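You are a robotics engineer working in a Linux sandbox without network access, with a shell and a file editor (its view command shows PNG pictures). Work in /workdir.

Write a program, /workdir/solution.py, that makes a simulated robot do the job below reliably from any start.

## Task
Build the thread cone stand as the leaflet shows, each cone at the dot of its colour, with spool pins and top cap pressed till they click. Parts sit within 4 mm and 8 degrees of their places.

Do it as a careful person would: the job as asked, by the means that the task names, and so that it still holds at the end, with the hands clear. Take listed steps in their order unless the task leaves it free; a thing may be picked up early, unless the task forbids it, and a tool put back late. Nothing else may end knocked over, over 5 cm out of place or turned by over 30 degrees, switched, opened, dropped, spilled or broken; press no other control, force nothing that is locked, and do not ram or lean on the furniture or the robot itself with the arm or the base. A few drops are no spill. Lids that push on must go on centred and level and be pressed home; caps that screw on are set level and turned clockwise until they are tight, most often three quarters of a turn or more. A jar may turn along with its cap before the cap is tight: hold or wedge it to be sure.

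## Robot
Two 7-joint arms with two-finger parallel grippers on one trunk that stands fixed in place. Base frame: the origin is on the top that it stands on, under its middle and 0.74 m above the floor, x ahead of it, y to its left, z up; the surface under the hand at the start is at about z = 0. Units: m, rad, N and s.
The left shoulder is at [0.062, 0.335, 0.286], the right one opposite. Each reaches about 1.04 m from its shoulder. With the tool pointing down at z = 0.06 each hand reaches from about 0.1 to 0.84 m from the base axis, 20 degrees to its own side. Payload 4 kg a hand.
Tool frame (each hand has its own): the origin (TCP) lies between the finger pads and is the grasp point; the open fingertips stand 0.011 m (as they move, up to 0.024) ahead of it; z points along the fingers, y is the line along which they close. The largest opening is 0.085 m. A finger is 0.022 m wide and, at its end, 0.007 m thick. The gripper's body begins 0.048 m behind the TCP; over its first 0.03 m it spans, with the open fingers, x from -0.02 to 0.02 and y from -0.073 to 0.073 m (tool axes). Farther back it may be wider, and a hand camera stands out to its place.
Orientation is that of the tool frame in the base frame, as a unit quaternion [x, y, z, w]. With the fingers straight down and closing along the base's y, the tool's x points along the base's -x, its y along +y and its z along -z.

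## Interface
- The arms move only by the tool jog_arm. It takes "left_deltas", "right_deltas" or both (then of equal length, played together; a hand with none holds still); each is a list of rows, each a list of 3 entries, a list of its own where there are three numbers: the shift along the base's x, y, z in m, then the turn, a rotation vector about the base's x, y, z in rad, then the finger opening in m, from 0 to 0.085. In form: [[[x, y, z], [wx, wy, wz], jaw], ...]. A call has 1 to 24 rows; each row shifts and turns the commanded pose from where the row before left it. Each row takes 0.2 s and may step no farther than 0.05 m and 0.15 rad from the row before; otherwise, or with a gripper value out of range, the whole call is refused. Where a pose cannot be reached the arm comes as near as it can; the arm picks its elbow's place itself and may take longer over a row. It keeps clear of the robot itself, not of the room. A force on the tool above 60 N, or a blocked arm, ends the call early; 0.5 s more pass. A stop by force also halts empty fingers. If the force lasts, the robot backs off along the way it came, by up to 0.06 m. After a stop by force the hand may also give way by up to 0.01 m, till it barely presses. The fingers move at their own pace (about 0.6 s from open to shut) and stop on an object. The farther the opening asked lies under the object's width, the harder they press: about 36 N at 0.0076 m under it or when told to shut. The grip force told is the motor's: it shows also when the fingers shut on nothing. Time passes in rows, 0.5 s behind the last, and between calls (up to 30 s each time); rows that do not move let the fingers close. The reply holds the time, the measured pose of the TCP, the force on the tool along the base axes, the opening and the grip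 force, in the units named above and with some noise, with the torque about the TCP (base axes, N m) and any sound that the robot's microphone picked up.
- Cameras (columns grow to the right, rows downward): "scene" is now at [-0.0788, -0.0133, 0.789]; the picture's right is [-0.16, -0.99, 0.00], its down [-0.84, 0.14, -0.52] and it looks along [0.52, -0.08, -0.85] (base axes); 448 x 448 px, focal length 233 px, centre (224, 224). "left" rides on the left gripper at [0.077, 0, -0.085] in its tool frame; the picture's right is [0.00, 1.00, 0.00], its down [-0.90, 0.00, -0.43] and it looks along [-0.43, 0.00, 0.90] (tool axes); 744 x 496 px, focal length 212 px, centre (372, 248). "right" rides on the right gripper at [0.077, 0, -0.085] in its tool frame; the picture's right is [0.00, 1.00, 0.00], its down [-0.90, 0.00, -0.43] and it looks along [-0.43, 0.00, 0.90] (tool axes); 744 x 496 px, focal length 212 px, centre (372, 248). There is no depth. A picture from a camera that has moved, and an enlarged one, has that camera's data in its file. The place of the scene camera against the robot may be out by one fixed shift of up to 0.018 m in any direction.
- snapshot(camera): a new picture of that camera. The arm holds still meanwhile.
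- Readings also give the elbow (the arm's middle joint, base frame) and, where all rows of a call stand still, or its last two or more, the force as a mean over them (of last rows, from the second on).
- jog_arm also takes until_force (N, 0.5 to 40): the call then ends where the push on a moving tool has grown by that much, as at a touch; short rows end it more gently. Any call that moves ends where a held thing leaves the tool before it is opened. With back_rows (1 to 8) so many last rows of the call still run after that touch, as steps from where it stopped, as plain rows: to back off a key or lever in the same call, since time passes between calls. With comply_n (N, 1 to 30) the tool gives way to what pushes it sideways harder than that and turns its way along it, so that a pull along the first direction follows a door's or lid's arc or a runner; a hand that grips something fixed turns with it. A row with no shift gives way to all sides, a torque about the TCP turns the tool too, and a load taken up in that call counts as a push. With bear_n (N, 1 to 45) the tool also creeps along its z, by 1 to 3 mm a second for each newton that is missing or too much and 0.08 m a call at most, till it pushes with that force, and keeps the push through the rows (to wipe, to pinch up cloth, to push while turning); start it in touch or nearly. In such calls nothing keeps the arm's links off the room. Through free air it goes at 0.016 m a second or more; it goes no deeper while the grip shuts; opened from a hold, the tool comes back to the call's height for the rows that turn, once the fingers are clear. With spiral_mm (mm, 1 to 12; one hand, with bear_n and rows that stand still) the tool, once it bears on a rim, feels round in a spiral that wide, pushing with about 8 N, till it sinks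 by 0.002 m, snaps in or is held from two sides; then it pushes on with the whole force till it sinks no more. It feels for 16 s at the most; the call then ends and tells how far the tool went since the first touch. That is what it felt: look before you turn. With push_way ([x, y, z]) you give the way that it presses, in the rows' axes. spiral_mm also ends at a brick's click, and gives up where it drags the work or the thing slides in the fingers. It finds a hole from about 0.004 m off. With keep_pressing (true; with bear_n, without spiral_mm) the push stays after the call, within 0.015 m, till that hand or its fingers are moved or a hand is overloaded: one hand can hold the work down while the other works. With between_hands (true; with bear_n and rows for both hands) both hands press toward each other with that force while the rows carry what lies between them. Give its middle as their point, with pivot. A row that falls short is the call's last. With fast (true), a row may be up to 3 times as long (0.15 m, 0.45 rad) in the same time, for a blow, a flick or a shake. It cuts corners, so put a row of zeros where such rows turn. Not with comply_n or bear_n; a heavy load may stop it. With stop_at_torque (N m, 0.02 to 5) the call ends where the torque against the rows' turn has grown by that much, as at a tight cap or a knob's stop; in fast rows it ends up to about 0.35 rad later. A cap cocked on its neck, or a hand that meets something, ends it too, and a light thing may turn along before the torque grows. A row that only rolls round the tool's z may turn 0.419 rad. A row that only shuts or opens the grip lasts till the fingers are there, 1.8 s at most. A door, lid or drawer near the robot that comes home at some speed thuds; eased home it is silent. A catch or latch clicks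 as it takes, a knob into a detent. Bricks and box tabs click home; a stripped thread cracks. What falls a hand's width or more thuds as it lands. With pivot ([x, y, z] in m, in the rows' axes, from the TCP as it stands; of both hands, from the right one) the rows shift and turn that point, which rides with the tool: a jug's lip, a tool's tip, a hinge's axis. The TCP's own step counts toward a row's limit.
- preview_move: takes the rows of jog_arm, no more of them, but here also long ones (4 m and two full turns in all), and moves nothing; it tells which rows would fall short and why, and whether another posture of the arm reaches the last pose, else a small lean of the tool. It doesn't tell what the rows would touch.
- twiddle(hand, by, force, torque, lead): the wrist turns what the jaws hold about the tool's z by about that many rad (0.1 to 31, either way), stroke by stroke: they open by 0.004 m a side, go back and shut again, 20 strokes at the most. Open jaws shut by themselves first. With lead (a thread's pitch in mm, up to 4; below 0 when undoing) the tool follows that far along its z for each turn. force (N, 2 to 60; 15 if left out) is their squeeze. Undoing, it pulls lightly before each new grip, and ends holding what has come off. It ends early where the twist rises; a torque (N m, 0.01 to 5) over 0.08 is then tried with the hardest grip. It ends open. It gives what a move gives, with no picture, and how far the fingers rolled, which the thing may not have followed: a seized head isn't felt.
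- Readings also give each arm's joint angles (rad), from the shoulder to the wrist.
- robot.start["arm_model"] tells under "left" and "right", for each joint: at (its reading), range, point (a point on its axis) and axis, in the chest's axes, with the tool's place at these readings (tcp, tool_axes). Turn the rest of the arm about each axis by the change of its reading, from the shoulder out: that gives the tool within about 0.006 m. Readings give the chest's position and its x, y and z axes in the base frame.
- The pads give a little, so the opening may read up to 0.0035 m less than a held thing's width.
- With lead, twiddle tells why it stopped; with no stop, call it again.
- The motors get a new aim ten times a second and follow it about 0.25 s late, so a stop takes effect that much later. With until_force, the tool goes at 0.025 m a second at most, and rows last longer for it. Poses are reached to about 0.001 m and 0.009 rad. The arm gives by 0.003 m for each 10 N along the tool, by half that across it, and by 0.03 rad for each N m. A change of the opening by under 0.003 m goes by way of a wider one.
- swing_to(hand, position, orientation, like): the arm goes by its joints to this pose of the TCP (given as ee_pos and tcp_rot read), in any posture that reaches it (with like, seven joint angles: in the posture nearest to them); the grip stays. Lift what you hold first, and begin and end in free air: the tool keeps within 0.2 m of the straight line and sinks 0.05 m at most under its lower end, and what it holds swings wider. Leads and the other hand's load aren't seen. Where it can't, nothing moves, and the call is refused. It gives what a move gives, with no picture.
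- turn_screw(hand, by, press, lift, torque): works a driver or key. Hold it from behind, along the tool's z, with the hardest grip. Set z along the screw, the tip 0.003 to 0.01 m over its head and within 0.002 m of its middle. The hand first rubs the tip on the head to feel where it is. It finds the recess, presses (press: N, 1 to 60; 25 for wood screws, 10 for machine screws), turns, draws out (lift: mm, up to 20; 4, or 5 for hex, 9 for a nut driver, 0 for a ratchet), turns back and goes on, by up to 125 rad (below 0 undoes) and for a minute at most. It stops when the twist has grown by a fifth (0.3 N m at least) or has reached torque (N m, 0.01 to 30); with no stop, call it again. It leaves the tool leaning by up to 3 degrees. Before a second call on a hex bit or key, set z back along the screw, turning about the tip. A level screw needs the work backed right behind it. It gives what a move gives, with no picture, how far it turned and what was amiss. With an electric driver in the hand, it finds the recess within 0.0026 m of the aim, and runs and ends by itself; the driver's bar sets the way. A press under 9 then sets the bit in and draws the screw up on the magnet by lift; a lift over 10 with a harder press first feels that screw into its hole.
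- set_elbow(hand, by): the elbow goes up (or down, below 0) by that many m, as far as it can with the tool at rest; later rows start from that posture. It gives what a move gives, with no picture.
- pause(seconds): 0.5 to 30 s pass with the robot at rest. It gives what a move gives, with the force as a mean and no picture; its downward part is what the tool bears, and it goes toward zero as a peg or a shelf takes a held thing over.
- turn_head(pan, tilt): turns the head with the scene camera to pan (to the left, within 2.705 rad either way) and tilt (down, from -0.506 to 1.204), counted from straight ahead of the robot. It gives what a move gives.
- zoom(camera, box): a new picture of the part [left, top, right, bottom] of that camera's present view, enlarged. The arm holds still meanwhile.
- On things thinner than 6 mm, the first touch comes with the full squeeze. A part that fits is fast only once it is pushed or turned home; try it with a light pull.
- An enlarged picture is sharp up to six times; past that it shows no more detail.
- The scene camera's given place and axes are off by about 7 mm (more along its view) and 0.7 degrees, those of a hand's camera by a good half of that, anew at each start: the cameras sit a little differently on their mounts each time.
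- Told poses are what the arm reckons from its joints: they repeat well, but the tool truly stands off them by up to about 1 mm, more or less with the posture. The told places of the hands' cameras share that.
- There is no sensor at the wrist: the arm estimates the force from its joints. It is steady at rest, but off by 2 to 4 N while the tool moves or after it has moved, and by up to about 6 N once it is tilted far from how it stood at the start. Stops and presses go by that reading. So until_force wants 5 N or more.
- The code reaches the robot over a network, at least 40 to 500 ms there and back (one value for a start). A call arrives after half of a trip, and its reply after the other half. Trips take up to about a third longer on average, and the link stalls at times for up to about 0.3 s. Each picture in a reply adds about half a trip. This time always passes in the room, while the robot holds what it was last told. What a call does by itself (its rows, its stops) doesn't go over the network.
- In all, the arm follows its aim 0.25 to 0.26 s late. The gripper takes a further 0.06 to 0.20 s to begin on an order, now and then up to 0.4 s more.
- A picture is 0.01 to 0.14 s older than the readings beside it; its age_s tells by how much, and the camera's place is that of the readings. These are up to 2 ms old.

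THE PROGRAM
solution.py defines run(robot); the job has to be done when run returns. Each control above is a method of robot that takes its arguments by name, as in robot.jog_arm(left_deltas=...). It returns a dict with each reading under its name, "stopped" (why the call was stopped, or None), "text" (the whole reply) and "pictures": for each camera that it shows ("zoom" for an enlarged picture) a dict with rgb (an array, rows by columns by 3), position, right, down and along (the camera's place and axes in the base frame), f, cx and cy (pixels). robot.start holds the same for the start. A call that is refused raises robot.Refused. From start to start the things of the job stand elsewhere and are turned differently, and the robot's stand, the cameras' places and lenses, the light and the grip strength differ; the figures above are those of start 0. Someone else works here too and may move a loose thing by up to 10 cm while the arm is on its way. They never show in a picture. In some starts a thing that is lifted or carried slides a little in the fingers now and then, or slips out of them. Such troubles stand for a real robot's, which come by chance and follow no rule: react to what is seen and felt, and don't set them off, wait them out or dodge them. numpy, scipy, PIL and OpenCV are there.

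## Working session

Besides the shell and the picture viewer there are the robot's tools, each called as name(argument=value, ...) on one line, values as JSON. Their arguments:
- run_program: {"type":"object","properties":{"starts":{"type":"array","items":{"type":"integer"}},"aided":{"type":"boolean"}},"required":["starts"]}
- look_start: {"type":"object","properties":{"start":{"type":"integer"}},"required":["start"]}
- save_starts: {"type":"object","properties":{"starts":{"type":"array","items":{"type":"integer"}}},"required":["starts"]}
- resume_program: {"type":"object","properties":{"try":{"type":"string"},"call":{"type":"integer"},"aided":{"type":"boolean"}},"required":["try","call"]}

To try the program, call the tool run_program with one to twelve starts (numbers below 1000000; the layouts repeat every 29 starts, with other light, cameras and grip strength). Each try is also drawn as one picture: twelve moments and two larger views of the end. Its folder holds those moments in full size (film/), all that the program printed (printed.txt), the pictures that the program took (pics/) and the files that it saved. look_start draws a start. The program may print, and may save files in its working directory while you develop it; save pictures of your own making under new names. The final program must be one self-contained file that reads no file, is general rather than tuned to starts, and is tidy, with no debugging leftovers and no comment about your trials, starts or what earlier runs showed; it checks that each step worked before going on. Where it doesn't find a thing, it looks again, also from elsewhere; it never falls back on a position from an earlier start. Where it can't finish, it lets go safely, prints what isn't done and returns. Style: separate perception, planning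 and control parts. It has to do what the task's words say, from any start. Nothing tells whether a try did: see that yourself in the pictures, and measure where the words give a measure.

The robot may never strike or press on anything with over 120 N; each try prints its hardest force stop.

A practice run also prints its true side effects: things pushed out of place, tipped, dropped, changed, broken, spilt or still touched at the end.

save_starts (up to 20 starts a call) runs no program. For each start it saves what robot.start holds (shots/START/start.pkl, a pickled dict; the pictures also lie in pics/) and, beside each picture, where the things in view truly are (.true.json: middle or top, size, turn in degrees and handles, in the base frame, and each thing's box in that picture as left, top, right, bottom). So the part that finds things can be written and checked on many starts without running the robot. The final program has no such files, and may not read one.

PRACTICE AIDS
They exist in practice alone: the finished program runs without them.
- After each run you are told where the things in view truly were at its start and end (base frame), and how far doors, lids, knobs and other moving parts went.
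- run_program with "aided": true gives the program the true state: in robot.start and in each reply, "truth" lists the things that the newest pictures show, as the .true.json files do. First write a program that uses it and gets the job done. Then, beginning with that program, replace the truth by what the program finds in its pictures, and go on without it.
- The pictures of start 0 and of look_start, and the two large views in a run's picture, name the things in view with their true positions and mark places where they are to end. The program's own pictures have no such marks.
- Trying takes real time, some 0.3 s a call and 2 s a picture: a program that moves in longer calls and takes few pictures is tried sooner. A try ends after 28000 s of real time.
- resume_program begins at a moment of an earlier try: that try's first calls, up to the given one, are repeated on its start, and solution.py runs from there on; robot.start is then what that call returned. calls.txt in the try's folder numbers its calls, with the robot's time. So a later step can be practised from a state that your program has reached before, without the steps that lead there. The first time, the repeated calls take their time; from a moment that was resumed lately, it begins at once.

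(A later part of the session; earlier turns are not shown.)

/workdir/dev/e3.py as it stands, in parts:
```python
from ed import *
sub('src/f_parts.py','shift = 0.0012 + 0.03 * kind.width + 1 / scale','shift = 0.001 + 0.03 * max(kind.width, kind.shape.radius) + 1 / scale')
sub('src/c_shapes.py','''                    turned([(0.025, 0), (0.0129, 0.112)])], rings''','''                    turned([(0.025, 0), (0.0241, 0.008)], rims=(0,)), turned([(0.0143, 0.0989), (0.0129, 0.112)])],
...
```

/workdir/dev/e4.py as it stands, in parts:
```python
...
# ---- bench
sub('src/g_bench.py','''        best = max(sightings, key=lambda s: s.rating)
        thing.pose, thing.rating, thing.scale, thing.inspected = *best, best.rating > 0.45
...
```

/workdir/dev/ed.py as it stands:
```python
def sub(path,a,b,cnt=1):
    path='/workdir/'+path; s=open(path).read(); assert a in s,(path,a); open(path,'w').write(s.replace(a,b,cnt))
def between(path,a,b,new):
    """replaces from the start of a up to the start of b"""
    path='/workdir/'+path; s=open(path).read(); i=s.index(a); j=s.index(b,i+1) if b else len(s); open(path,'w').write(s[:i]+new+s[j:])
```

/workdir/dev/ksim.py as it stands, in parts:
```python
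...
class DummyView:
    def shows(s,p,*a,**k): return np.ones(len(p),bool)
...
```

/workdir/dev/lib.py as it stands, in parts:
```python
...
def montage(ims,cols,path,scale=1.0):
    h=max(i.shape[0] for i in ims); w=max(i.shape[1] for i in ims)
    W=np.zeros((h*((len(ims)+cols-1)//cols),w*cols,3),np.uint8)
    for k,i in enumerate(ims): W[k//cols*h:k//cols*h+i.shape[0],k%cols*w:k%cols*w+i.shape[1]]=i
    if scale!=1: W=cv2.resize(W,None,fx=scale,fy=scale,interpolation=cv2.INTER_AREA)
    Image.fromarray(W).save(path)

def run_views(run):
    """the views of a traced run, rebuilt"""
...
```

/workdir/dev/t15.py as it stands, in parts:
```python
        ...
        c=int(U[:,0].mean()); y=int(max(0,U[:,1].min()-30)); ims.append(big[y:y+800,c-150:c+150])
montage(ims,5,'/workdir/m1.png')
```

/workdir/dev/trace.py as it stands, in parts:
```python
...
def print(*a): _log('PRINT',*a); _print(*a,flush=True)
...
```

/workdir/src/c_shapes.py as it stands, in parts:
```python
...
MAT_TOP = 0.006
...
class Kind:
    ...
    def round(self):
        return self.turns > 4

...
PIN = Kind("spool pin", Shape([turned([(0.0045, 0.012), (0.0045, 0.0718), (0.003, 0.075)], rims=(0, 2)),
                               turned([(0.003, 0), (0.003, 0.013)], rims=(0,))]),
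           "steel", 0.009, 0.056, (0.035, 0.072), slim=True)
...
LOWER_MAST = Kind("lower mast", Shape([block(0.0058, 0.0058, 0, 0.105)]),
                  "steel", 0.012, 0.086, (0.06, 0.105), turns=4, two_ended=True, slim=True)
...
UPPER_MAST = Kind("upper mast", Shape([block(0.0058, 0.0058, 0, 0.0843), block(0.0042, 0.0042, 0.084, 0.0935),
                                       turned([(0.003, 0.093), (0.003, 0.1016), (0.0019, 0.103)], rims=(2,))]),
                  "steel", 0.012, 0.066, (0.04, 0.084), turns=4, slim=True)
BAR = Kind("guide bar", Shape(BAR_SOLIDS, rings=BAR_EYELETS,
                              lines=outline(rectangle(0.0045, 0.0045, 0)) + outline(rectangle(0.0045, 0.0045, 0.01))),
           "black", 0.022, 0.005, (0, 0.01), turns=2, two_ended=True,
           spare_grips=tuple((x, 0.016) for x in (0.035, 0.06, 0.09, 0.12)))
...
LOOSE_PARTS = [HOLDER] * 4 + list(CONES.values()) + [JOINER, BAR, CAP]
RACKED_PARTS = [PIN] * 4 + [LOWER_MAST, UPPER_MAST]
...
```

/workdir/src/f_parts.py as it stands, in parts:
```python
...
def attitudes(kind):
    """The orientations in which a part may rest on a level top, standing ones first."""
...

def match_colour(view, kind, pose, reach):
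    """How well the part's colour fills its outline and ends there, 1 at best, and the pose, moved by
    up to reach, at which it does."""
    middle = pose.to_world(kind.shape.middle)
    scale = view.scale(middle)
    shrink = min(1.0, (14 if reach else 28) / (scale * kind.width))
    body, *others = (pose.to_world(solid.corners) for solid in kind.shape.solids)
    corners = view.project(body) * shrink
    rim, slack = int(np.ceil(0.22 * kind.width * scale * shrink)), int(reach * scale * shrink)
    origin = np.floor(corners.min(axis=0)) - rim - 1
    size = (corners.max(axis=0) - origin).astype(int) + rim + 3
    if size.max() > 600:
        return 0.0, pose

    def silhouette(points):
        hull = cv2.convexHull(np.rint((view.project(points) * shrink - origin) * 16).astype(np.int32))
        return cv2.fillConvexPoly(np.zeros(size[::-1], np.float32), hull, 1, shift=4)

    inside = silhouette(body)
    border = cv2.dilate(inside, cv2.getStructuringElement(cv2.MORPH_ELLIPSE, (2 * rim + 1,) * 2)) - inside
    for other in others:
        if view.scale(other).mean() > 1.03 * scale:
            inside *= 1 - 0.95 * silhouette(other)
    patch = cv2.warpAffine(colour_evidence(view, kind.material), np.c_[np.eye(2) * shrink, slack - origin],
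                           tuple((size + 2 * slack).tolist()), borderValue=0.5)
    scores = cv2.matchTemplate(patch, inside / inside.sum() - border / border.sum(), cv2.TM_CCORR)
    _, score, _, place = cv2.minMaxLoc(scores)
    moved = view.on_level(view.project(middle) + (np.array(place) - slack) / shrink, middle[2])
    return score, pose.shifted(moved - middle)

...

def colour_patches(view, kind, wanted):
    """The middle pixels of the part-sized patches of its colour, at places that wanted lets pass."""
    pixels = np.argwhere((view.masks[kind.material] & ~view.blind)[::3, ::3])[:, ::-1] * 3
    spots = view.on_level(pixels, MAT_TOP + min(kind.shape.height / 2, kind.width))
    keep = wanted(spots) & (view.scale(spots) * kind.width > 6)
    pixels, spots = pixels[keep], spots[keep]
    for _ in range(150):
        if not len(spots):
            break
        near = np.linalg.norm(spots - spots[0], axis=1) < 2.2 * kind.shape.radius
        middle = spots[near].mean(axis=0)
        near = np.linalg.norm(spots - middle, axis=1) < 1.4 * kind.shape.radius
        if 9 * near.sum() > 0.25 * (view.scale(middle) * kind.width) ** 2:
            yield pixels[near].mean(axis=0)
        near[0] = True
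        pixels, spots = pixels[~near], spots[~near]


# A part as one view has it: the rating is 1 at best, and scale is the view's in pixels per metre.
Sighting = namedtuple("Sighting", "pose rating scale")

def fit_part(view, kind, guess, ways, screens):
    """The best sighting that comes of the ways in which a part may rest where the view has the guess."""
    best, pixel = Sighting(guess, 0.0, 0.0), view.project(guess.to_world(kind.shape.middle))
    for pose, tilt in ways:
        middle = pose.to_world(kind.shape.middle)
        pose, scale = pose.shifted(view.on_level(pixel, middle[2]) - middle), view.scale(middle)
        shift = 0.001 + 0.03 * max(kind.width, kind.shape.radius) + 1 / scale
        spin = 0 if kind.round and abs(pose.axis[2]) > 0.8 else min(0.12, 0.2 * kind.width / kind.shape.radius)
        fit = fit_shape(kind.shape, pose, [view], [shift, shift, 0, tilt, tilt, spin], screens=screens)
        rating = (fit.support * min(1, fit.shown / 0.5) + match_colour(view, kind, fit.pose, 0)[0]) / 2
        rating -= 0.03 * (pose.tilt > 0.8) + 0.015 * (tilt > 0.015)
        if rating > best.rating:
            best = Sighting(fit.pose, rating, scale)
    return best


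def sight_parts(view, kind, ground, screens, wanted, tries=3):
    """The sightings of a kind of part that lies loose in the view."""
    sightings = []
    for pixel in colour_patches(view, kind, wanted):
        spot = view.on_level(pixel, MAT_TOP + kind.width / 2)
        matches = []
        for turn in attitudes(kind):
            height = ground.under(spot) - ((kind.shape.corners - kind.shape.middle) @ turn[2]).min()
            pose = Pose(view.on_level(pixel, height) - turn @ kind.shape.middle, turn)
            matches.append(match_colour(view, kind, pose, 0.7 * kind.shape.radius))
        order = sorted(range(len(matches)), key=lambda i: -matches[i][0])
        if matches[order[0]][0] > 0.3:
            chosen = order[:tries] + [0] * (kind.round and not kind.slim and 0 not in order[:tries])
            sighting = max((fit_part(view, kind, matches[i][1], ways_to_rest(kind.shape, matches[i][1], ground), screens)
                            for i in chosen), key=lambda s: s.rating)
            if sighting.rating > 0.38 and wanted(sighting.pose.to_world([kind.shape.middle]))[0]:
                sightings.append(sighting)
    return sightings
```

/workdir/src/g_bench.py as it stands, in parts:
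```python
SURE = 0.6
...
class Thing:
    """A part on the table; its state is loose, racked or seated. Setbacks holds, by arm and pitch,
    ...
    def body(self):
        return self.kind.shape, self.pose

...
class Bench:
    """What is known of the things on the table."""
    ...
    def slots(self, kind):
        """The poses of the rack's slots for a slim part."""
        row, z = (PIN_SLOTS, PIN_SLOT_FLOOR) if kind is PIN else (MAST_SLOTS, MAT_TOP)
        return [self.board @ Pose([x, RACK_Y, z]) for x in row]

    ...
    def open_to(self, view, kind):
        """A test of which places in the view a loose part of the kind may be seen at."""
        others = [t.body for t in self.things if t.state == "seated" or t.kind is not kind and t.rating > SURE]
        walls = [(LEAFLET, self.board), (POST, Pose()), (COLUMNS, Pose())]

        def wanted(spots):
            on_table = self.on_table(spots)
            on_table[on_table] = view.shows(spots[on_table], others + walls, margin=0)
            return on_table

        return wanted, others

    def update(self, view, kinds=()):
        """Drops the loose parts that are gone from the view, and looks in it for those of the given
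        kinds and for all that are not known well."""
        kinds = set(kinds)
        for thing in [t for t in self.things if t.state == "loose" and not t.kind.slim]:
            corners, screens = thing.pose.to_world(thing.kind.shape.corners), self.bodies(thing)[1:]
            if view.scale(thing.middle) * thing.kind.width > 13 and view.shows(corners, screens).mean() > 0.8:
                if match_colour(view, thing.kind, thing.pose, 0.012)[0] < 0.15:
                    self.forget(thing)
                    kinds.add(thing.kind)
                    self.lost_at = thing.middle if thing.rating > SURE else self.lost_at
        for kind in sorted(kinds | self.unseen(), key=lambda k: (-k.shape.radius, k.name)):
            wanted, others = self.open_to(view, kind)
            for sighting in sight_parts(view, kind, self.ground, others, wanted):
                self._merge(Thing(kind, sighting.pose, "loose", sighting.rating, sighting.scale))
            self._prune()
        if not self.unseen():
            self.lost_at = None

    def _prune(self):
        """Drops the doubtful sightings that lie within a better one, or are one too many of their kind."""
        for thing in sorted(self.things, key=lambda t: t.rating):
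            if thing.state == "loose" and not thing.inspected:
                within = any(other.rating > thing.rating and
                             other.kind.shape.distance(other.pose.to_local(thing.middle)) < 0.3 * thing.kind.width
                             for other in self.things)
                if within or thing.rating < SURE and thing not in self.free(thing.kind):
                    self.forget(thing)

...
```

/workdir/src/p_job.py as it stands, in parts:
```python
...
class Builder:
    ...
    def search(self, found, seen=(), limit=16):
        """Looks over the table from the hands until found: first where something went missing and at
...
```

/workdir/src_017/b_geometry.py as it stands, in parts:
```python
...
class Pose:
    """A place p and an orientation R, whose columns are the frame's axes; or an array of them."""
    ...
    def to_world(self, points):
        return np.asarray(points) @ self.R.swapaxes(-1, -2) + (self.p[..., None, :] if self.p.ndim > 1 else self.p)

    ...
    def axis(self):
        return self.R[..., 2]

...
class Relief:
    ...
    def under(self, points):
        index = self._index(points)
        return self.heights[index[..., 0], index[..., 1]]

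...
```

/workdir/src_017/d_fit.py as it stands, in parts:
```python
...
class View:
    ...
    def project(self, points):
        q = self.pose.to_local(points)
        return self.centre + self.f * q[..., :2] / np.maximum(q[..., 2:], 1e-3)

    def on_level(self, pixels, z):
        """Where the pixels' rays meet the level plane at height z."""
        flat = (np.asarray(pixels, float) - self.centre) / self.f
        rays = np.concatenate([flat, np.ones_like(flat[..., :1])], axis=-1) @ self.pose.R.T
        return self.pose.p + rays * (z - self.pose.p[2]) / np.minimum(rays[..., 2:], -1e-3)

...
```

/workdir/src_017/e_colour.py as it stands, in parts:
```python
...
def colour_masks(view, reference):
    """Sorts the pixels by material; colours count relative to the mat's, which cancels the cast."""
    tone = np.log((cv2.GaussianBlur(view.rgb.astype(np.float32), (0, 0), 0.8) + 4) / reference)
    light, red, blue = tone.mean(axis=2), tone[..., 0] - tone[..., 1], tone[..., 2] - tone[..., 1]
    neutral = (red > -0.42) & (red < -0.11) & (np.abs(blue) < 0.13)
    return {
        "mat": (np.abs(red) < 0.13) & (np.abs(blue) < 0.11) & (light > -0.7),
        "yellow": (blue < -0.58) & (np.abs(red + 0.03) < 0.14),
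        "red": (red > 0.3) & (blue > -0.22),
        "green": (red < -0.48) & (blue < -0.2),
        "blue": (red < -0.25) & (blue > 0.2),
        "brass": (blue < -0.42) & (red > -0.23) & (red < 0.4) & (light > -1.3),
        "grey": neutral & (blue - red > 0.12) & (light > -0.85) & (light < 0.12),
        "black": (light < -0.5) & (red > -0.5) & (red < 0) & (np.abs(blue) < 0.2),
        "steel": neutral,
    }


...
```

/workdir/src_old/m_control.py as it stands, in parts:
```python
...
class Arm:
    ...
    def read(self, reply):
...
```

```bash
cd /workdir; for s in 1 2 4 6 15 19; do echo "## $s"; awk '/STEP spool/{p=1} /STEP cone holder/{p=0} p' runs/018_start$s/log.txt | grep -E "feel|heard|INJECT|PRINT|slide_in|set_down|trouble|held" | sed 's/  */ /g; s/^\[[0-9]*s c[0-9]*\]//; s/ F .*//; s/jog_arm .* \[.heard/heard/; s/ q \[.*//; s/rot \[[^]]*\]//; s/tilt.*//' | tr '\n' ';' | cut -c1-2600; echo; done
```

```text
## 1
 held v24 d [ 0.4 0. -0. ]  sup 0.64 TRUE-est [ 1.6 -0.6 0.1] ; INJECT slide; feel 6 True [ 0.3 0.1 23. ]; feel 10 True [-0.2 -0.1 14.1]; feel 6 True [-1.8 7.4 24.3]; feel 10 True [-1.6 7.3 24.3]; feel 6 True [-0.8 -0. 16.6]; feel 10 True [-0.4 0.1 14.8]; slide_in True; heard: snap']; held v28 d [ 0.1 0.2 -0. ]  sup 0.65 TRUE-est [ 1. -0.8 0.4] ; INJECT offset 3.309102463762575; feel 6 True [-0.2 -0.5 12.2]; feel 10 True [ 0. -0.5 12.2]; feel 6 True [-3.6 6.4 12.1]; feel 10 True [-3.5 6.3 12.1]; feel 6 True [ 0.1 0.4 12.2]; feel 10 True [ 0.2 0.4 12.2]; feel 6 True [ 2.4 -0.1 12.1]; feel 10 True [ 2.6 -0.2 12.1]; feel 6 True [ 0.7 1.7 12.1]; feel 10 True [ 0.8 1.6 12.1]; feel 6 True [-1. 1.6 12.1]; feel 10 True [-0.9 1.5 12. ]; feel 6 True [-2.4 0.2 12. ]; feel 10 True [-2.3 0.1 12. ]; feel 6 True [-1.2 -1.3 12.2]; feel 10 True [-1.1 -1.3 12.2]; feel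 6 True [ 1.1 -1.9 12.2]; feel 10 True [ 1.2 -1.9 12.2]; slide_in False; PRINT Trouble: the spool pin did not go in.; held v29 d [-0.1 0.3 -0. ]  sup 0.67 TRUE-est [ 1.4 -1. 0.3] ; INJECT offset 6.07100443738847; feel 6 True [ 0. -0.2 12.1]; feel 10 True [ 0.1 -0.2 12.1]; feel 6 True [-4.9 5. 12.2]; feel 10 True [-4.7 4.9 12.2]; feel 6 True [ 0.1 0.6 12. ]; feel 10 True [ 0.2 0. 12.1]; feel 6 True [ 1.9 0.3 11.8]; feel 10 True [ 2. 0.2 11.8]; feel 6 True [ 0.9 2. 12. ]; feel 10 True [ 1. 1.9 12. ]; feel 6 True [-1.9 1.6 11.4]; feel 10 True [-1.7 1.5 11.3]; feel 6 True [-2.6 0.4 10.9]; feel 10 True [-2. 0.7 3.1]; slide_in True; INJECT no press; feel 8 True [ 1.4 -0.1 5.7]; heard: snap'];

## 2
 held v26 d [ 0. -0.8 -0. ]  sup 0.75 TRUE-est [ 0.6 0.4 -0.6] ; INJECT slide; feel 6 True [ 0.1 0.2 23.6]; feel 10 True [ 0.7 0.1 22.9]; feel 6 True [ 4.5 -5.3 23.9]; feel 10 True [ 4.6 -5.3 23.9]; feel 6 True [ 0.1 -0.3 17.9]; feel 10 True [ 0.2 0. 15.4]; slide_in True; heard: snap']; held v30 d [-0.4 -0. 0. ]  sup 0.50 TRUE-est [0.1 0.4 0.2] ; INJECT offset 3.0148239704902156; feel 6 True [ 0.6 -0.5 11.8]; feel 10 True [ 0.5 -0.4 11.8]; feel 6 True [ 6.2 -1.7 11.9]; feel 10 True [ 6.4 -1.7 11.9]; feel 6 True [ 0.8 0.1 11.9]; feel 10 True [ 0.6 -0. 11.9]; feel 6 True [ 1.4 0.2 11.8]; feel 10 True [ 1.6 0.1 11.7]; feel 6 True [ 1.1 1.3 11.7]; feel 10 True [ 1.1 1.1 11.7]; feel 6 True [-0.9 1.5 12. ]; feel 10 True [-0.9 1.4 12. ]; feel 6 True [-1.5 0.3 11.9]; feel 10 True [-1.8 0.2 11.8]; feel 6 True [-0.7 -1.6 11.7]; feel 10 True [-0.7 -1.8 11.7]; feel 6 True [ 1. -1.7 11.8]; feel 10 True [ 1.1 -1.7 11.8]; slide_in False; PRINT Trouble: the spool pin did not go in.; held v31 d [-0.2 -0.6 0. ]  sup 0.58 TRUE-est [ 0.5 0.2 -0.6] ; INJECT offset 3.659094589985036; feel 6 True [ 0. 0.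 11.7]; feel 10 True [ 0. -0.2 11.7]; feel 6 True [ 6.6 0. 11.6]; feel 10 True [ 6.6 -0.1 11.6]; feel 6 True [ 0.5 0.1 11.9]; feel 10 True [ 0.3 0. 11.9]; feel 6 True [ 1.4 0. 11.8]; feel 10 True [ 1.4 0. 11.8]; feel 6 True [ 0.6 1.1 11.7]; feel 10 True [ 0.8 1.1 11.7]; feel 6 True [-1.1 1.4 11.8]; feel 10 True [-1.2 1.5 11.8]; feel 6 True [-1.4 0.1 11.8]; feel 10 True [-1.4 0.1 11.8]; feel 6 True [-1.3 -1.3 11.8]; feel 10 True [-1.3 -1.6 11.8]; feel 6 True [ 1.2 -1.6 11.8]; feel 10 True [ 1.2 -1.6 11.8]; slide_in False; set_down right; held v32 d [ 0.1 -0.3 0. ]  sup 0.70 TRUE-est [-0.2 0.4 -0.8] ; feel 5 True [0.5 0.4 5.6]; trouble the spool pin did not go in;

## 4
 held v24 d [ 1.3 -0.3 -0. ]  sup 0.38 TRUE-est [-1.5 0.3 4.6] ; INJECT slide; feel 6 True [ 0.2 0. 29. ]; feel 10 True [ 0.5 -0.2 28.8]; feel 6 True [-4.3 6.3 29.2]; feel 10 True [-4.1 6.2 29.1]; feel 6 True [ 0.1 0.2 29. ]; feel 10 True [ 0.2 0.1 29. ]; feel 6 True [ 2. -0.6 29. ]; feel 10 True [ 2.1 -0.7 29. ]; feel 6 True [ 0.9 2.1 29. ]; feel 10 True [ 1.1 2. 29. ]; feel 6 True [-1.5 2.1 28.9]; feel 10 True [-1.3 1.9 28.9]; feel 6 True [-1.7 0.2 28.8]; feel 10 True [-1.6 0. 28.8]; feel 6 True [-0.8 -2. 27.6]; feel 10 True [-0.4 -1.8 19.7]; slide_in True; heard: snap']; held v28 d [ 0.5 -0.7 -0. ]  sup 0.65 TRUE-est [-0.7 0.4 0.7] ; INJECT offset 1.6584314814746608; feel 6 True [ 0.3 0.2 12.8]; feel 10 True [ 0.2 0.2 12.8]; feel 6 True [-5.3 4.7 13. ]; feel 10 True [-5.4 4.6 12.9]; feel 6 True [ 0.3 0.3 12.7]; feel 10 True [ 0.2 0.3 12.7]; feel 6 True [ 2. -0.7 12.7]; feel 10 True [ 1.9 -0.4 12.7]; feel 6 True [ 1.2 1.8 12.7]; feel 10 True [ 1.1 1.8 12.7]; feel 6 True [-0.7 1.4 12.7]; feel 10 True [-0.6 1.4 12.7]; feel 6 True [-2.6 0.3 12.7]; feel 10 True [-2.5 0.3 12.7]; feel 6 True [-1. -2.1 12.6]; feel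 10 True [-0.8 -2.2 12.6]; feel 6 True [ 1. -2.2 11.3]; feel 10 True [ 0.9 -2.5 1.5]; slide_in True; INJECT no press; heard: snap'];

## 6
 held v24 d [ 0.1 0. -0. ]  sup 0.57 TRUE-est [-1. -0.4 -0.4] ; INJECT slide; feel 6 True [ 0.1 0.2 22.6]; feel 10 True [ 0.1 -0.2 15.4]; feel 6 True [-5.8 3.4 24.2]; feel 10 True [-5.7 3.2 24.2]; feel 6 True [-0.3 -0. 16.8]; feel 10 True [-0.2 0.2 15.2]; slide_in True; heard: snap']; feel 24 True [ 0.1 -0.4 10.8]; held v28 d [-1. -0. -0.]  sup 0.69 TRUE-est [0.4 0.6 0.2] ; INJECT offset 2.4140269393865634; feel 6 True [-0.3 -0.2 11.8]; feel 10 True [ 0.1 -0.4 11.8]; feel 6 True [-1.8 6.9 11.8]; feel 10 True [-1.9 7. 11.8]; feel 6 True [ 0.4 -0.2 11.8]; feel 10 True [ 0.3 -0.2 11.8]; feel 6 True [ 2.6 -1.1 6.2]; feel 10 True [ 2.5 -0.8 3.6]; slide_in True; INJECT no press; feel 8 True [ 0.8 -0.2 7.1]; heard: snap'];

## 15
 held v24 d [-0.9 -0.7 0. ]  sup 0.55 TRUE-est [-0.3 0.6 -0.6] ; INJECT slide; feel 6 True [-0. -0.4 16. ]; feel 10 True [ 0.2 -0.6 13.7]; feel 6 True [ 6.1 -3.3 23.8]; feel 10 True [ 6.1 -3.4 23.8]; feel 6 True [ 0.1 -0.6 15.4]; feel 10 True [ 0.2 -0.4 14.5]; slide_in True; heard: snap']; held v28 d [-0.5 -0.1 -0. ]  sup 0.45 TRUE-est [-1.5 -0.6 -0.2] ; INJECT offset 5.3692546771639265; feel 6 True [-0.1 0.7 12.1]; feel 10 True [-0.2 0.6 12.1]; feel 6 True [ 6.8 -0.3 12.2]; feel 10 True [ 6.8 -0.2 12.2]; feel 6 True [ 0.1 0.5 12.3]; feel 10 True [-0. 0.5 12.3]; feel 6 True [ 2.6 0.1 12.3]; feel 10 True [ 2.6 0.3 12.3]; feel 6 True [ 1.3 1.5 12.3]; feel 10 True [ 1.3 1.6 12.3]; feel 6 True [-1.5 2.1 4.8]; feel 10 True [-1.3 1.9 0.7]; slide_in True; INJECT no press; heard: snap']; feel 8 True [1. 0.9 4.2];

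## 19
 held v30 d [-0.2 -0.2 0. ]  sup 0.62 TRUE-est [-0.8 0.5 -0.4] ; INJECT slide; feel 6 True [ 0.1 0.4 23.2]; feel 10 True [-0.3 -0.2 12.9]; feel 6 True [-6.2 -4.4 14.1]; feel 10 True [-6.4 -4.4 14.1]; feel 6 True [ 2.2 1.5 23.9]; feel 10 True [ 3.1 0.5 25. ]; feel 6 True [ 2.9 0.5 19.5]; feel 10 True [ 2.3 0.5 18.1]; feel 6 True [ 1.1 2.2 24.1]; feel 10 True [ 1.3 1.9 23.9]; feel 6 True [-0.6 1.6 23.6]; feel 10 True [-0.8 1.7 23.6]; feel 6 True [-2.3 0. 24. ]; feel 10 True [-1.9 0.1 23.9]; feel 6 True [-1. -2.2 23.7]; feel 10 True [-1. -2.1 23.6]; feel 6 True [ 1.2 -1.6 23.6]; feel 10 True [ 1.7 -1.5 23.2]; slide_in False; PRINT Trouble: the spool pin did not go in.; held v31 d [-0.8 -0.6 -0. ]  sup 0.18 TRUE-est [-1.4 0.8 0.3] ; held v32 d [-0.6 -1. -0. ]  sup 0.23 TRUE-est [-1.1 0.1 0.5] ; held v33 d [ 0.6 -1.2 0. ]  sup 0.25 TRUE-est [-1.9 0.5 -1. ] ; held v34 d [-0.6 -0.8 -0. ]  sup 0.25 TRUE-est [-1.1 0.2 -0.5] ; set_down right; held v35 d [-0.2 -0.6 -0. ]  sup 0.26 TRUE-est [-1.9 -0.4 -0.3] ; feel 5 True [ 0.2 -0.3 17.8]; feel 5 True [ 0.3 -0.3 17.8]; feel 5 True [ 0.3 -0.3 17.8]; trouble the seat of the spool pin was not made out; held v38 d [-0.5 -0.9 -0.1]  sup 0.62 TRUE-est [ 0.3 0. -0.4] ; INJECT offset 3.3467095024876325; feel 6 True [ 0.6 -0.1 3.6]; feel 10 True [ 0.8 -0.3 2.2]; slide_in True; heard: snap'];
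```

```bash
cd /workdir; grep -hE "dropped|saw|sweep|trouble|swing" runs/018_start{1,4,6,15}/log.txt | sed 's/  */ /g; s/array//g' | cut -c1-230
```

```text
[445s c284] dropped 0 spool pin [ 0.4512 -0.0472 0.1613] []
[463s c297] dropped 1 lower mast [0.446 0.1038 0.2405] []
[484s c311] dropped 2 spool pin [0.293 0.1914 0.2684] []
[505s c325] dropped 3 upper mast [0.1741 0.1498 0.2781] []
[505s c325] sweep from 71
[580s c367] saw lower mast [0.451 0.105 0.059] 0 -94.0 78
[585s c371] saw lower mast [0.451 0.105 0.059] 0 -94.0 80
[589s c375] saw upper mast [0.174 0.152 0.058] 0 -100.0 82
[594s c379] saw upper mast [0.174 0.152 0.058] 0 -100.0 84
[598s c383] saw spool pin [0.292 0.193 0.062] 0 -90.0 86
[603s c388] saw spool pin [0.292 0.193 0.062] 0 -90.0 88
[607s c392] saw spool pin [ 0.452 -0.045 0.051] 0 -73.0 90
[612s c396] saw spool pin [ 0.452 -0.045 0.051] 0 -73.0 92
[288s c205] dropped 0 lower mast [0.4515 0.1042 0.1849] []
[304s c218] dropped 1 upper mast [0.4507 0.0554 0.2053] []
[323s c232] dropped 2 spool pin [0.2452 0.2645 0.2686] []
[344s c246] dropped 3 spool pin [0.229 0.2238 0.2676] []
[344s c246] sweep from 54
[398s c282] saw lower mast [0.451 0.105 0.059] 0 -93.0 61
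[402s c286] saw lower mast [0.451 0.105 0.059] 0 -93.0 63
[405s c290] saw upper mast [0.451 0.055 0.058] 0 -88.0 65
[410s c294] saw upper mast [0.451 0.055 0.058] 0 -88.0 67
[413s c298] saw spool pin [0.245 0.265 0.044] 0 -96.0 69
[418s c302] saw spool pin [0.245 0.265 0.044] 0 -96.0 71
[421s c306] saw spool pin [0.23 0.224 0.044] 0 -97.0 73
[429s c312] saw spool pin [0.23 0.224 0.044] 0 -97.0 75
[335s c209] dropped 0 lower mast [0.4509 0.0532 0.1991] []
[354s c222] dropped 1 spool pin [ 0.4511 -0.0956 0.202 ] []
[374s c236] dropped 2 spool pin [ 0.2143 -0.0352 0.267 ] [('spool pin', ([0.211, 0.008, 0.011]), 90)]
[395s c250] dropped 3 upper mast [0.4478 0.0824 0.2796] [('lower mast', ([0.451, 0.051, 0.059]), 5), ('upper mast', ([0.448, 0.068, 0.076]), 16), ('spool pin', ([0.211, 0.008, 0.011]), 90)]
[395s c250] sweep from 66
[449s c285] saw lower mast [0.451 0.051 0.059] 5 -90.0 73
[455s c289] saw lower mast [0.451 0.051 0.059] 5 -90.0 75
[457s c293] saw upper mast [0.448 0.068 0.076] 16 -83.0 77
[463s c297] saw upper mast [0.448 0.068 0.076] 16 -83.0 79
[466s c301] saw spool pin [0.211 0.008 0.011] 90 -174.0 81
[471s c305] saw spool pin [0.211 0.008 0.011] 90 -174.0 83
[502s c325] saw spool pin [ 0.451 -0.095 0.051] 0 -90.0 85
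[511s c331] saw spool pin [ 0.451 -0.095 0.051] 0 -90.0 87
[255s c174] dropped 0 lower mast [0.545 0.1018 0.1845] [('spool pin', ([ 0.523, -0.019, 0.049]), 2)]
[273s c188] dropped 1 spool pin [0.6412 0.1007 0.2063] []
[291s c202] dropped 2 upper mast [0.4027 0.0743 0.2779] []
[312s c216] dropped 3 spool pin [ 0.4871 -0.0105 0.2675] [('spool pin', ([0.491, 0.067, 0.011]), 90)]
[312s c216] sweep from 54
[334s c239] saw lower mast [0.545 0.101 0.059] 0 -6.0 61
[339s c243] saw lower mast [0.545 0.101 0.059] 0 -6.0 63
[341s c247] saw upper mast [0.407 0.073 0.058] 0 7.0 65
[346s c251] saw upper mast [0.407 0.073 0.058] 0 7.0 67
[351s c256] saw spool pin [0.645 0.101 0.051] 0 4.0 69
[355s c260] saw spool pin [0.645 0.101 0.051] 0 4.0 71
[358s c264] saw spool pin [0.491 0.067 0.011] 90 -72.0 73
[363s c268] saw spool pin [0.491 0.067 0.011] 90 -72.0 75
```

```bash
cd /workdir/dev; cat > t17.py <<'E'
from lib import *
import re
ims=[]
for s in (1,4,6,15):
    run=f'018_start{s}'; get,metas,fits=run_views(run)
    for l in open(f'../runs/{run}/log.txt'):
        m=re.search(r'saw (.*?) \[(.*?)\] (\S+) (\S+) (\d+)',l)
        if m:
            c=np.array(m[2].split(),float); n=int(m[5])
            if abs(c[0]-0.451)<0.002 and float(m[3])<3 or s==15 and abs(c[1]-0.101)<0.002: continue
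            v=get(n-1); u=v.project(c).round().astype(int); img=np.pad(v.rgb,((62,62),(62,62),(0,0)))[u[1]:u[1]+124,u[0]:u[0]+124]
            img=cv2.resize(img,None,fx=2,fy=2,interpolation=cv2.INTER_CUBIC); cv2.putText(img,f'{s}:{n-1} {m[1]}',(3,14),0,0.45,(255,255,0),1); ims.append(img)
get,metas,fits=run_views('017_start12')
for n in (42,44):
    v=get(n); u=v.project(np.array([0.508,0.026,0.01])).round().astype(int); img=np.pad(v.rgb,((62,62),(62,62),(0,0)))[u[1]:u[1]+124,u[0]:u[0]+124]
    if img.shape[:2]==(124,124): ims.append(cv2.resize(img,None,fx=2,fy=2,interpolation=cv2.INTER_CUBIC))
montage(ims,6,'/workdir/m1.png')
E
python3 t17.py
```

```text
(no output)
```

View /workdir/m1.png

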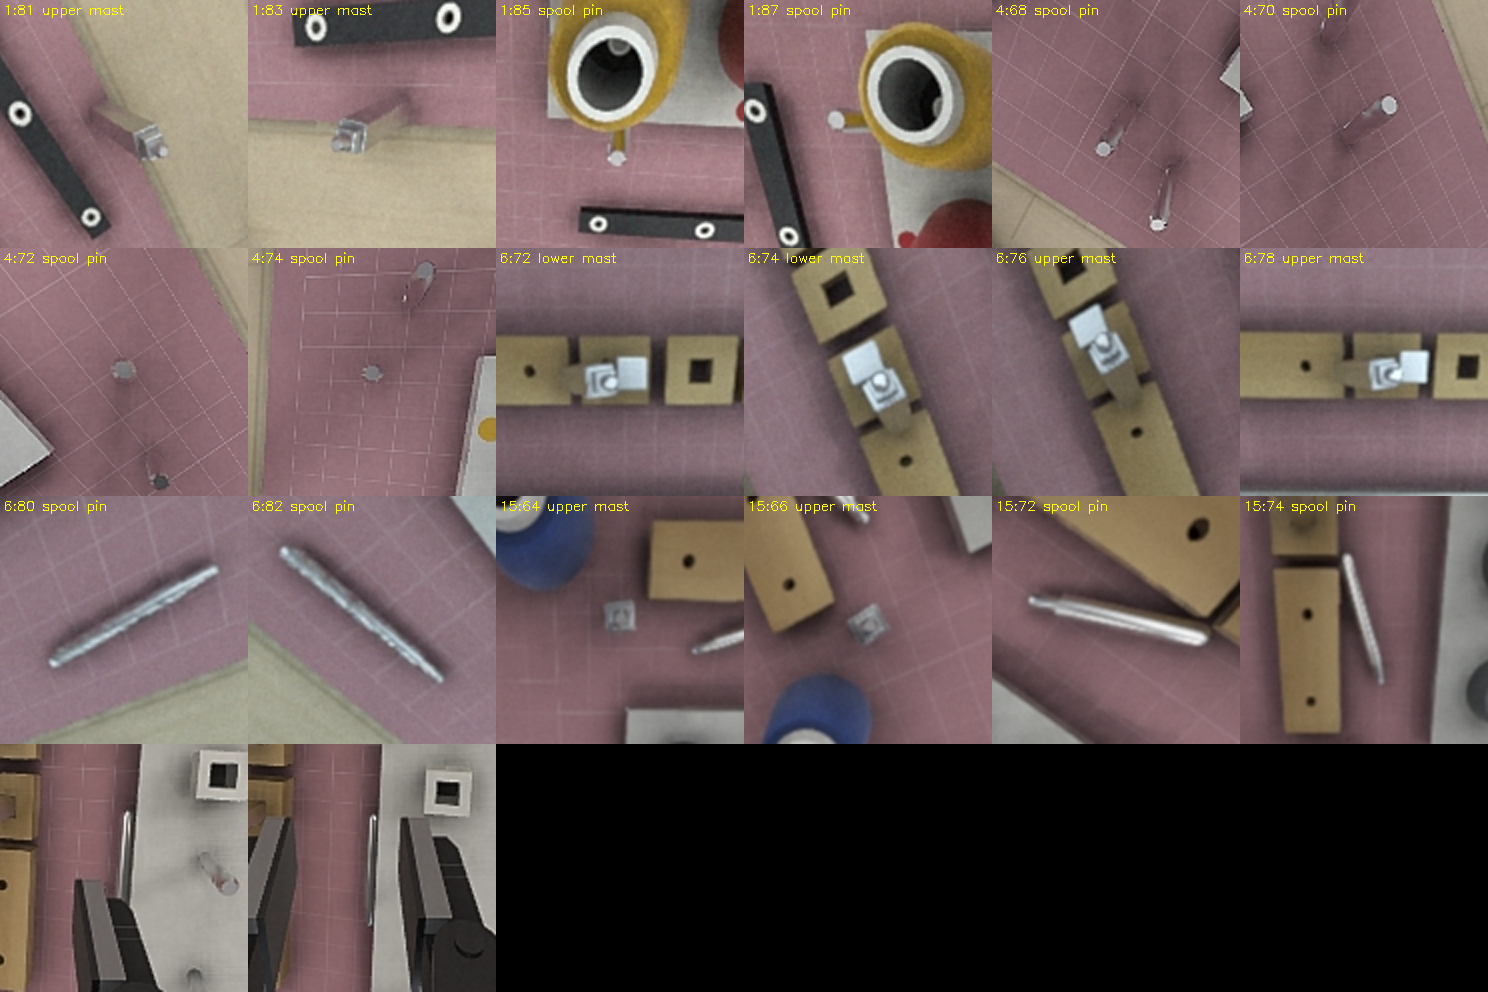

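```bash
cd /workdir/dev; cat > t18.py <<'E'
from lib import *
import re
def novelty(view,scale):
    shrink=min(1.0,1000/scale); small=cv2.resize(view.rgb,None,fx=shrink,fy=shrink,interpolation=cv2.INTER_AREA)
    d=np.log((cv2.GaussianBlur(small,(0,0),0.8)+25.0)/(cv2.medianBlur(small,int(0.015*scale*shrink)*2+1)+25.0))
    g=d.mean(2); return g,np.sqrt(g**2+4*((d-g[...,None])**2).sum(2))
ims=[]
for s,n,c in [(1,81,(.174,.152,.1)),(1,85,(.292,.193,.09)),(4,68,(.245,.265,.07)),(4,72,(.23,.224,.07)),(6,76,(.448,.068,.11)),(6,80,(.211,.008,.011)),(15,64,(.407,.073,.1)),(15,72,(.491,.067,.011)),(12,42,(.508,.026,.01))]:
    get,metas,fits=run_views(f'018_start{s}' if s!=12 else '017_start12'); v=get(n); c=np.array(c)
    u=v.project(c).round().astype(int); g,nv=novelty(v,800)
    crop=lambda im:np.pad(im,((80,80),(80,80),(0,0)))[u[1]:u[1]+160,u[0]:u[0]+160]
    m=np.zeros_like(v.rgb); m[v.masks['mat']]=(120,40,90); m[v.masks['steel']]=255
    k=np.repeat((nv*600).clip(0,255).astype(np.uint8)[...,None],3,2); k[...,2]=np.where(g>0,k[...,2],0)
    ims.append(np.concatenate([crop(v.rgb),crop(m),crop(k)]))
montage(ims,9,'/workdir/m1.png')
E
python3 t18.py
```

```text
(no output)
```

View /workdir/m1.png

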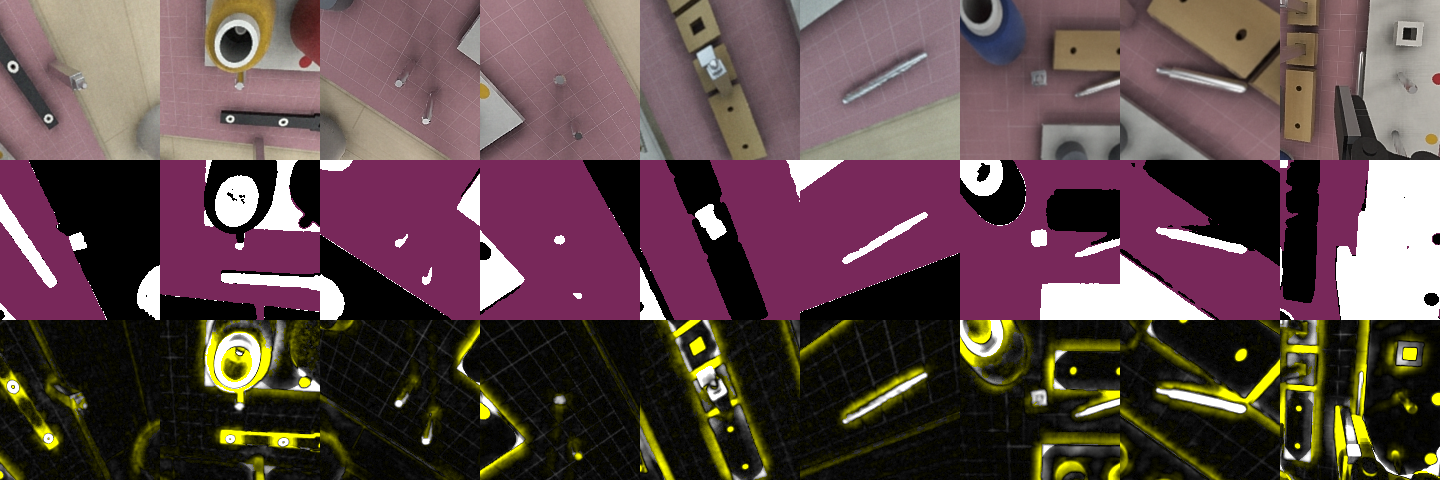

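```bash
cd /workdir/dev; cat > e5.py <<'E'
from ed import *
sub('src/e_colour.py','''    neutral = (red > -0.42) & (red < -0.11) & (np.abs(blue) < 0.13)
''','''    neutral = (red > -0.42) & (red < -0.11) & (np.abs(blue) < 0.13)
''')
sub('src/e_colour.py','''        "steel": neutral,
    }
''','''        "steel": narrow_or_bright(view, neutral, light),
    }


def narrow_or_bright(view, mask, light):
    """What is left of a mask without its broad, evenly lit areas."""
    size = int(np.clip(0.024 * view.scale(view.on_level(view.centre, 0.0)), 5, 120)) | 1
    broad = cv2.morphologyEx(mask.astype(np.uint8), cv2.MORPH_OPEN, cv2.getStructuringElement(cv2.MORPH_ELLIPSE, (size, size)))
    around_it = cv2.medianBlur((light * 50 + 150).clip(0, 255).astype(np.uint8), size) / 50 - 3
    return mask & ((cv2.dilate(broad, np.ones((3, 3), np.uint8)) == 0) | (light > around_it + 0.2))
''')
sub('src/f_parts.py','''def match_colour(view''','''def coloured(kind, turn):
    """The corners of what shows a part's colour: standing steel mirrors the table, except on top."""
    shape = kind.shape
    if kind.slim and abs(turn[2, 2]) > 0.8:
        return shape.corners[(shape.corners - shape.middle)[:, 2] * turn[2, 2] > 0.25 * shape.height]
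    return shape.solids[0].corners


def match_colour(view''')
sub('src/f_parts.py','''    middle = pose.to_world(kind.shape.middle)
    scale = view.scale(middle)
    shrink = min(1.0, (14 if reach else 28) / (scale * kind.width))
    body, *others = (pose.to_world(solid.corners) for solid in kind.shape.solids)
''','''    body = pose.to_world(coloured(kind, pose.R))
    middle = body.mean(axis=0)
    scale = view.scale(middle)
    shrink = min(1.0, (14 if reach else 28) / (scale * kind.width))
''')
sub('src/f_parts.py','''    for other in others:
        if view.scale(other).mean() > 1.03 * scale:''','''    for other in (pose.to_world(solid.corners) for solid in kind.shape.solids[1:]):
        if view.scale(other).mean() > 1.03 * scale and not kind.slim:''')
between('src/f_parts.py','def colour_patches','# A part as one view','''def colour_patches(view, kind, wanted):
    """The middle pixels of the part-sized patches of its colour, at places that wanted lets pass."""
    pixels = np.argwhere((view.masks[kind.material] & ~view.blind)[::3, ::3])[:, ::-1] * 3
    spots = view.on_level(pixels, MAT_TOP + min(kind.shape.height / 2, kind.width))
    keep = wanted(spots) & (view.scale(spots) * kind.width > 5.5)
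    pixels, spots = pixels[keep], spots[keep]
    radius = min(kind.shape.radius, 2 * kind.width) if kind.slim else kind.shape.radius
    for _ in range(150):
        if not len(spots):
            break
        near = np.linalg.norm(spots - spots[0], axis=1) < 2.2 * radius
        middle = spots[near].mean(axis=0)
        near = np.linalg.norm(spots - middle, axis=1) < 1.4 * radius
        if 9 * near.sum() > 0.25 * (view.scale(middle) * kind.width) ** 2:
            yield pixels[near].mean(axis=0)
        near[0] = True
        pixels, spots = pixels[~near], spots[~near]


''')
sub('src/f_parts.py','''        spin = 0 if kind.round and abs(pose.axis[2]) > 0.8 else min(0.12, 0.2 * kind.width / kind.shape.radius)
''','''        spin = 0.12 * (not kind.round) if abs(pose.axis[2]) > 0.8 and kind is not BAR else min(0.12, 0.2 * kind.width / kind.shape.radius)
''')
sub('src/f_parts.py','''        spot = view.on_level(pixel, MAT_TOP + kind.width / 2)
        matches = []
        for turn in attitudes(kind):
            height = ground.under(spot) - ((kind.shape.corners - kind.shape.middle) @ turn[2]).min()
            pose = Pose(view.on_level(pixel, height) - turn @ kind.shape.middle, turn)
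''','''        matches = []
        for turn in attitudes(kind):
            centre = coloured(kind, turn).mean(axis=0)
            height = -((kind.shape.corners - centre) @ turn[2]).min()
            height += ground.under(view.on_level(pixel, MAT_TOP + height))
            pose = Pose(view.on_level(pixel, height) - turn @ centre, turn)
''')
sub('src/f_parts.py','''[0] * (kind.round and not kind.slim and 0 not in order[:tries])''','''[0] * (kind.round and 0 not in order[:tries])''')
sub('src/g_bench.py','''if t.state == "seated" or t.kind is not kind and t.rating > SURE]''','''if t.state != "loose" or t.kind is not kind and t.rating > SURE]''')
sub('src/g_bench.py','''            wanted, others = self.open_to(view, kind)
            for sighting in sight_parts(view, kind, self.ground, others, wanted):
''','''            if kind.slim and self._back_in_rack(view, kind):
                continue
            wanted, others = self.open_to(view, kind)
            for sighting in sight_parts(view, kind, self.ground, others, wanted):
''')
sub('src/g_bench.py','''    def _prune(self):''','''    def _back_in_rack(self, view, kind):
        """Looks whether a slim part has fallen back into one of the empty slots."""
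        for slot in self.slots(kind):
            empty = all(np.linalg.norm(t.pose.p - slot.p) > 0.005 for t in self.things + self.ghosts)
            if empty and view.scale(slot.p) * kind.width > 5.5:
                sighting = fit_part(view, kind, slot, [(slot, 0.01)], self.open_to(view, kind)[1])
                if sighting.rating > 0.5 and np.linalg.norm(sighting.pose.p - slot.p) < 0.004:
                    self.things.append(Thing(kind, slot, "racked", inspected=True))
                    return True
        return False

    def _prune(self):''')
E
python3 e5.py; cat > slim.py <<'E'
"""slim-part detection on the drop runs"""
from lib import *
import re,time
K={x.name:x for x in LOOSE_PARTS+RACKED_PARTS}
def bench_of(run):
    L=pickle.load(open(f'/workdir/runs/{run}/bench.pkl','rb')); b=Bench(Pose(*L[-2][2:]),Pose(*L[-1][2:]))
    b.things=[Thing(K[n],Pose(p,R),st,inspected=True) for n,st,p,R in L[:-2]]; return b
if __name__=='__main__':
  for run in sys.argv[1:]:
    get,metas,fits=run_views(run); log=open(f'/workdir/runs/{run}/log.txt').read(); b=bench_of(run)
    T={(m[0],m[1]):(np.array(m[1].split(),float),float(m[2])) for m in re.findall(r'saw (.*?) \[(.*?)\] (\S+) (\S+) (\d+)',log)}
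    first=int(re.search(r'sweep from (\d+)',log)[1]); R={k:[] for k in T}; F=[]; t0=time.time(); base=list(b.things)
    for n in range(first,len(metas)):
        v=get(n); z='z' if v.meta['zoom'] else ''
        for kind in (PIN,LOWER_MAST,UPPER_MAST):
            b.things=list(base); S=[]
            while b._back_in_rack(v,kind): S.append(Sighting(b.things[-1].pose,9,0))
            wanted,others=b.open_to(v,kind); S+=sight_parts(v,kind,b.ground,others,wanted,6 if z else 3)
            for k,(c,tilt) in T.items():
                if k[0]==kind.name and v.shows(c[None],[],25)[0] and v.scale(c)*kind.width>6:
                    s=max([s for s in S if np.linalg.norm(s.pose.to_world(kind.shape.middle)-c)<0.02],key=lambda s:s.rating,default=None)
                    R[k].append(f'{n}{z}:'+('-' if s is None else 'R' if s.rating==9 else f'{s.rating:.2f}/{np.linalg.norm(s.pose.to_world(kind.shape.middle)-c)*1000:.0f}'+'T'*int(abs(np.degrees(s.pose.tilt)-tilt)>6)))
            for s in S:
                m=s.pose.to_world(kind.shape.middle); d=min(np.linalg.norm(m-c) for c,_ in T.values())
                if d>0.05: F.append((s.rating,f'{n}{z}',kind.name[:5],m.round(2).tolist(),round(np.degrees(s.pose.tilt))))
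    print('##',run,f'cpu/view/kind {(time.time()-t0)/3/(len(metas)-first):.2f} false {len(F)}')
    for k in T: print(' ',k[0],T[k][1],*R[k])
    for f in sorted(F,reverse=True)[:6]: print('    false',f'{f[0]:.2f}',*f[1:])
E
(timeout 560 python3 slim.py 018_start1 018_start4 > a.txt 2>&1 &  timeout 560 python3 slim.py 018_start6 018_start15 > b.txt 2>&1; wait); cat a.txt b.txt
```

```text
## 018_start1 cpu/view/kind 2.23 false 112
  lower mast 0.0 71:- 72:- 76:- 77:R 78z:R 79:R 80z:R 81:- 87:R 91:R
  upper mast 0.0 72:0.66/7 73:0.62/4 74:- 77:- 81:- 82z:0.73/2 83:- 84z:0.68/1 85:0.71/2 87:0.75/3 88z:-
  spool pin 0.0 71:- 72:- 73:0.55/3 81:0.64/2 85:- 86z:- 87:- 88z:-
  spool pin 0.0 71:R 72:- 76:R 77:R 89:R 90z:R 91:R 92z:R
    false 0.70 71 lower [0.37, 0.18, 0.06] 7
    false 0.64 91 lower [0.37, 0.17, 0.03] 90
    false 0.64 91 lower [0.37, 0.17, 0.03] 90
    false 0.55 78z lower [0.37, 0.18, 0.03] 90
    false 0.54 73 spool [0.24, 0.24, 0.04] 0
    false 0.53 71 upper [0.37, 0.18, 0.06] 6
## 018_start4 cpu/view/kind 1.54 false 88
  lower mast 0.0 54:R 60:R 61z:R 62:R 63z:R 64:- 65z:- 66:- 67z:R
  upper mast 0.0 54:R 59:- 60:- 61z:R 62:R 63z:R 64:R 65z:R 66:R 67z:R 74:-
  spool pin 0.0 54:0.72/1 56:0.51/1 60:- 66:- 68:0.56/1 69z:0.51/1 70:0.55/1 71z:0.48/1 72:0.43/2 73z:0.58/1 74:0.51/2 75z:0.52/1
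  spool pin 0.0 54:0.58/1 56:0.57/1 57:- 68:0.66/1 69z:0.49/1 70:0.56/1 71z:0.50/1 72:0.53/1 73z:0.41/1 74:0.67/1 75z:0.68/1
    false 0.61 60 spool [0.34, 0.13, 0.06] 0
    false 0.61 67z lower [0.36, -0.03, 0.01] 90
    false 0.60 67z upper [0.37, 0.16, 0.04] 75
    false 0.60 61z lower [0.37, 0.12, 0.03] 90
    false 0.59 67z lower [0.37, 0.16, 0.03] 89
    false 0.59 67z lower [0.37, -0.02, 0.03] 90
## 018_start6 cpu/view/kind 1.65 false 70
  lower mast 5.0 66:- 69:- 72:- 73z:- 74:- 75z:- 76:- 77z:- 78:- 79z:R 84:-
  upper mast 16.0 66:- 69:- 72:- 73z:0.48/9T 74:0.42/8T 75z:0.49/10T 76:0.45/9T 77z:0.51/10T 78:- 79z:- 84:-
  spool pin 90.0 66:0.61/2 69:0.58/2 80:0.61/1 81z:0.53/3 82:0.71/1 83z:0.60/1
  spool pin 0.0 71:R 72:R 78:R 82:R 84:R 85z:R 86:R 87z:0.64/13
    false 0.65 84 upper [0.22, -0.12, 0.06] 0
    false 0.65 84 lower [0.24, -0.11, 0.06] 0
    false 0.62 84 upper [0.17, -0.12, 0.05] 1
    false 0.60 78 upper [0.23, -0.11, 0.02] 82
    false 0.57 73z lower [0.37, 0.02, 0.03] 90
    false 0.57 73z lower [0.37, 0.03, 0.03] 90
## 018_start15 cpu/view/kind 1.75 false 61
  lower mast 0.0 54:R 57:- 60:- 61z:- 62:- 63z:- 64:- 66:- 68:- 70:- 72:- 73z:- 74:- 75z:-
  upper mast 0.0 54:- 56:0.49/1 57:0.63/1 60:- 62:- 64:- 65z:0.72/2 66:- 67z:0.82/2 72:0.50/1 73z:0.64/1 74:0.68/1
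  spool pin 0.0 54:R 57:- 59:R 60:R 62:R 63z:R 64:R 68:R 69z:- 70:R 71z:0.62/13
  spool pin 90.0 57:0.73/3 60:0.70/1 61z:0.51/1 62:0.74/1 63z:0.54/1 64:0.65/2 65z:0.50/2 66:0.59/1 67z:0.42/10T 68:0.69/1 70:0.57/12T 72:0.54/11 73z:0.62/2 74:0.77/2 75z:0.46/11
    false 0.62 70 spool [0.47, -0.01, 0.06] 0
    false 0.57 63z lower [0.47, 0.02, 0.03] 90
    false 0.57 56 lower [0.22, -0.11, 0.05] 2
    false 0.56 58 lower [0.73, -0.23, 0.05] 1
    false 0.55 63z lower [0.48, 0.02, 0.03] 90
    false 0.55 63z lower [0.66, 0.02, 0.03] 90
```

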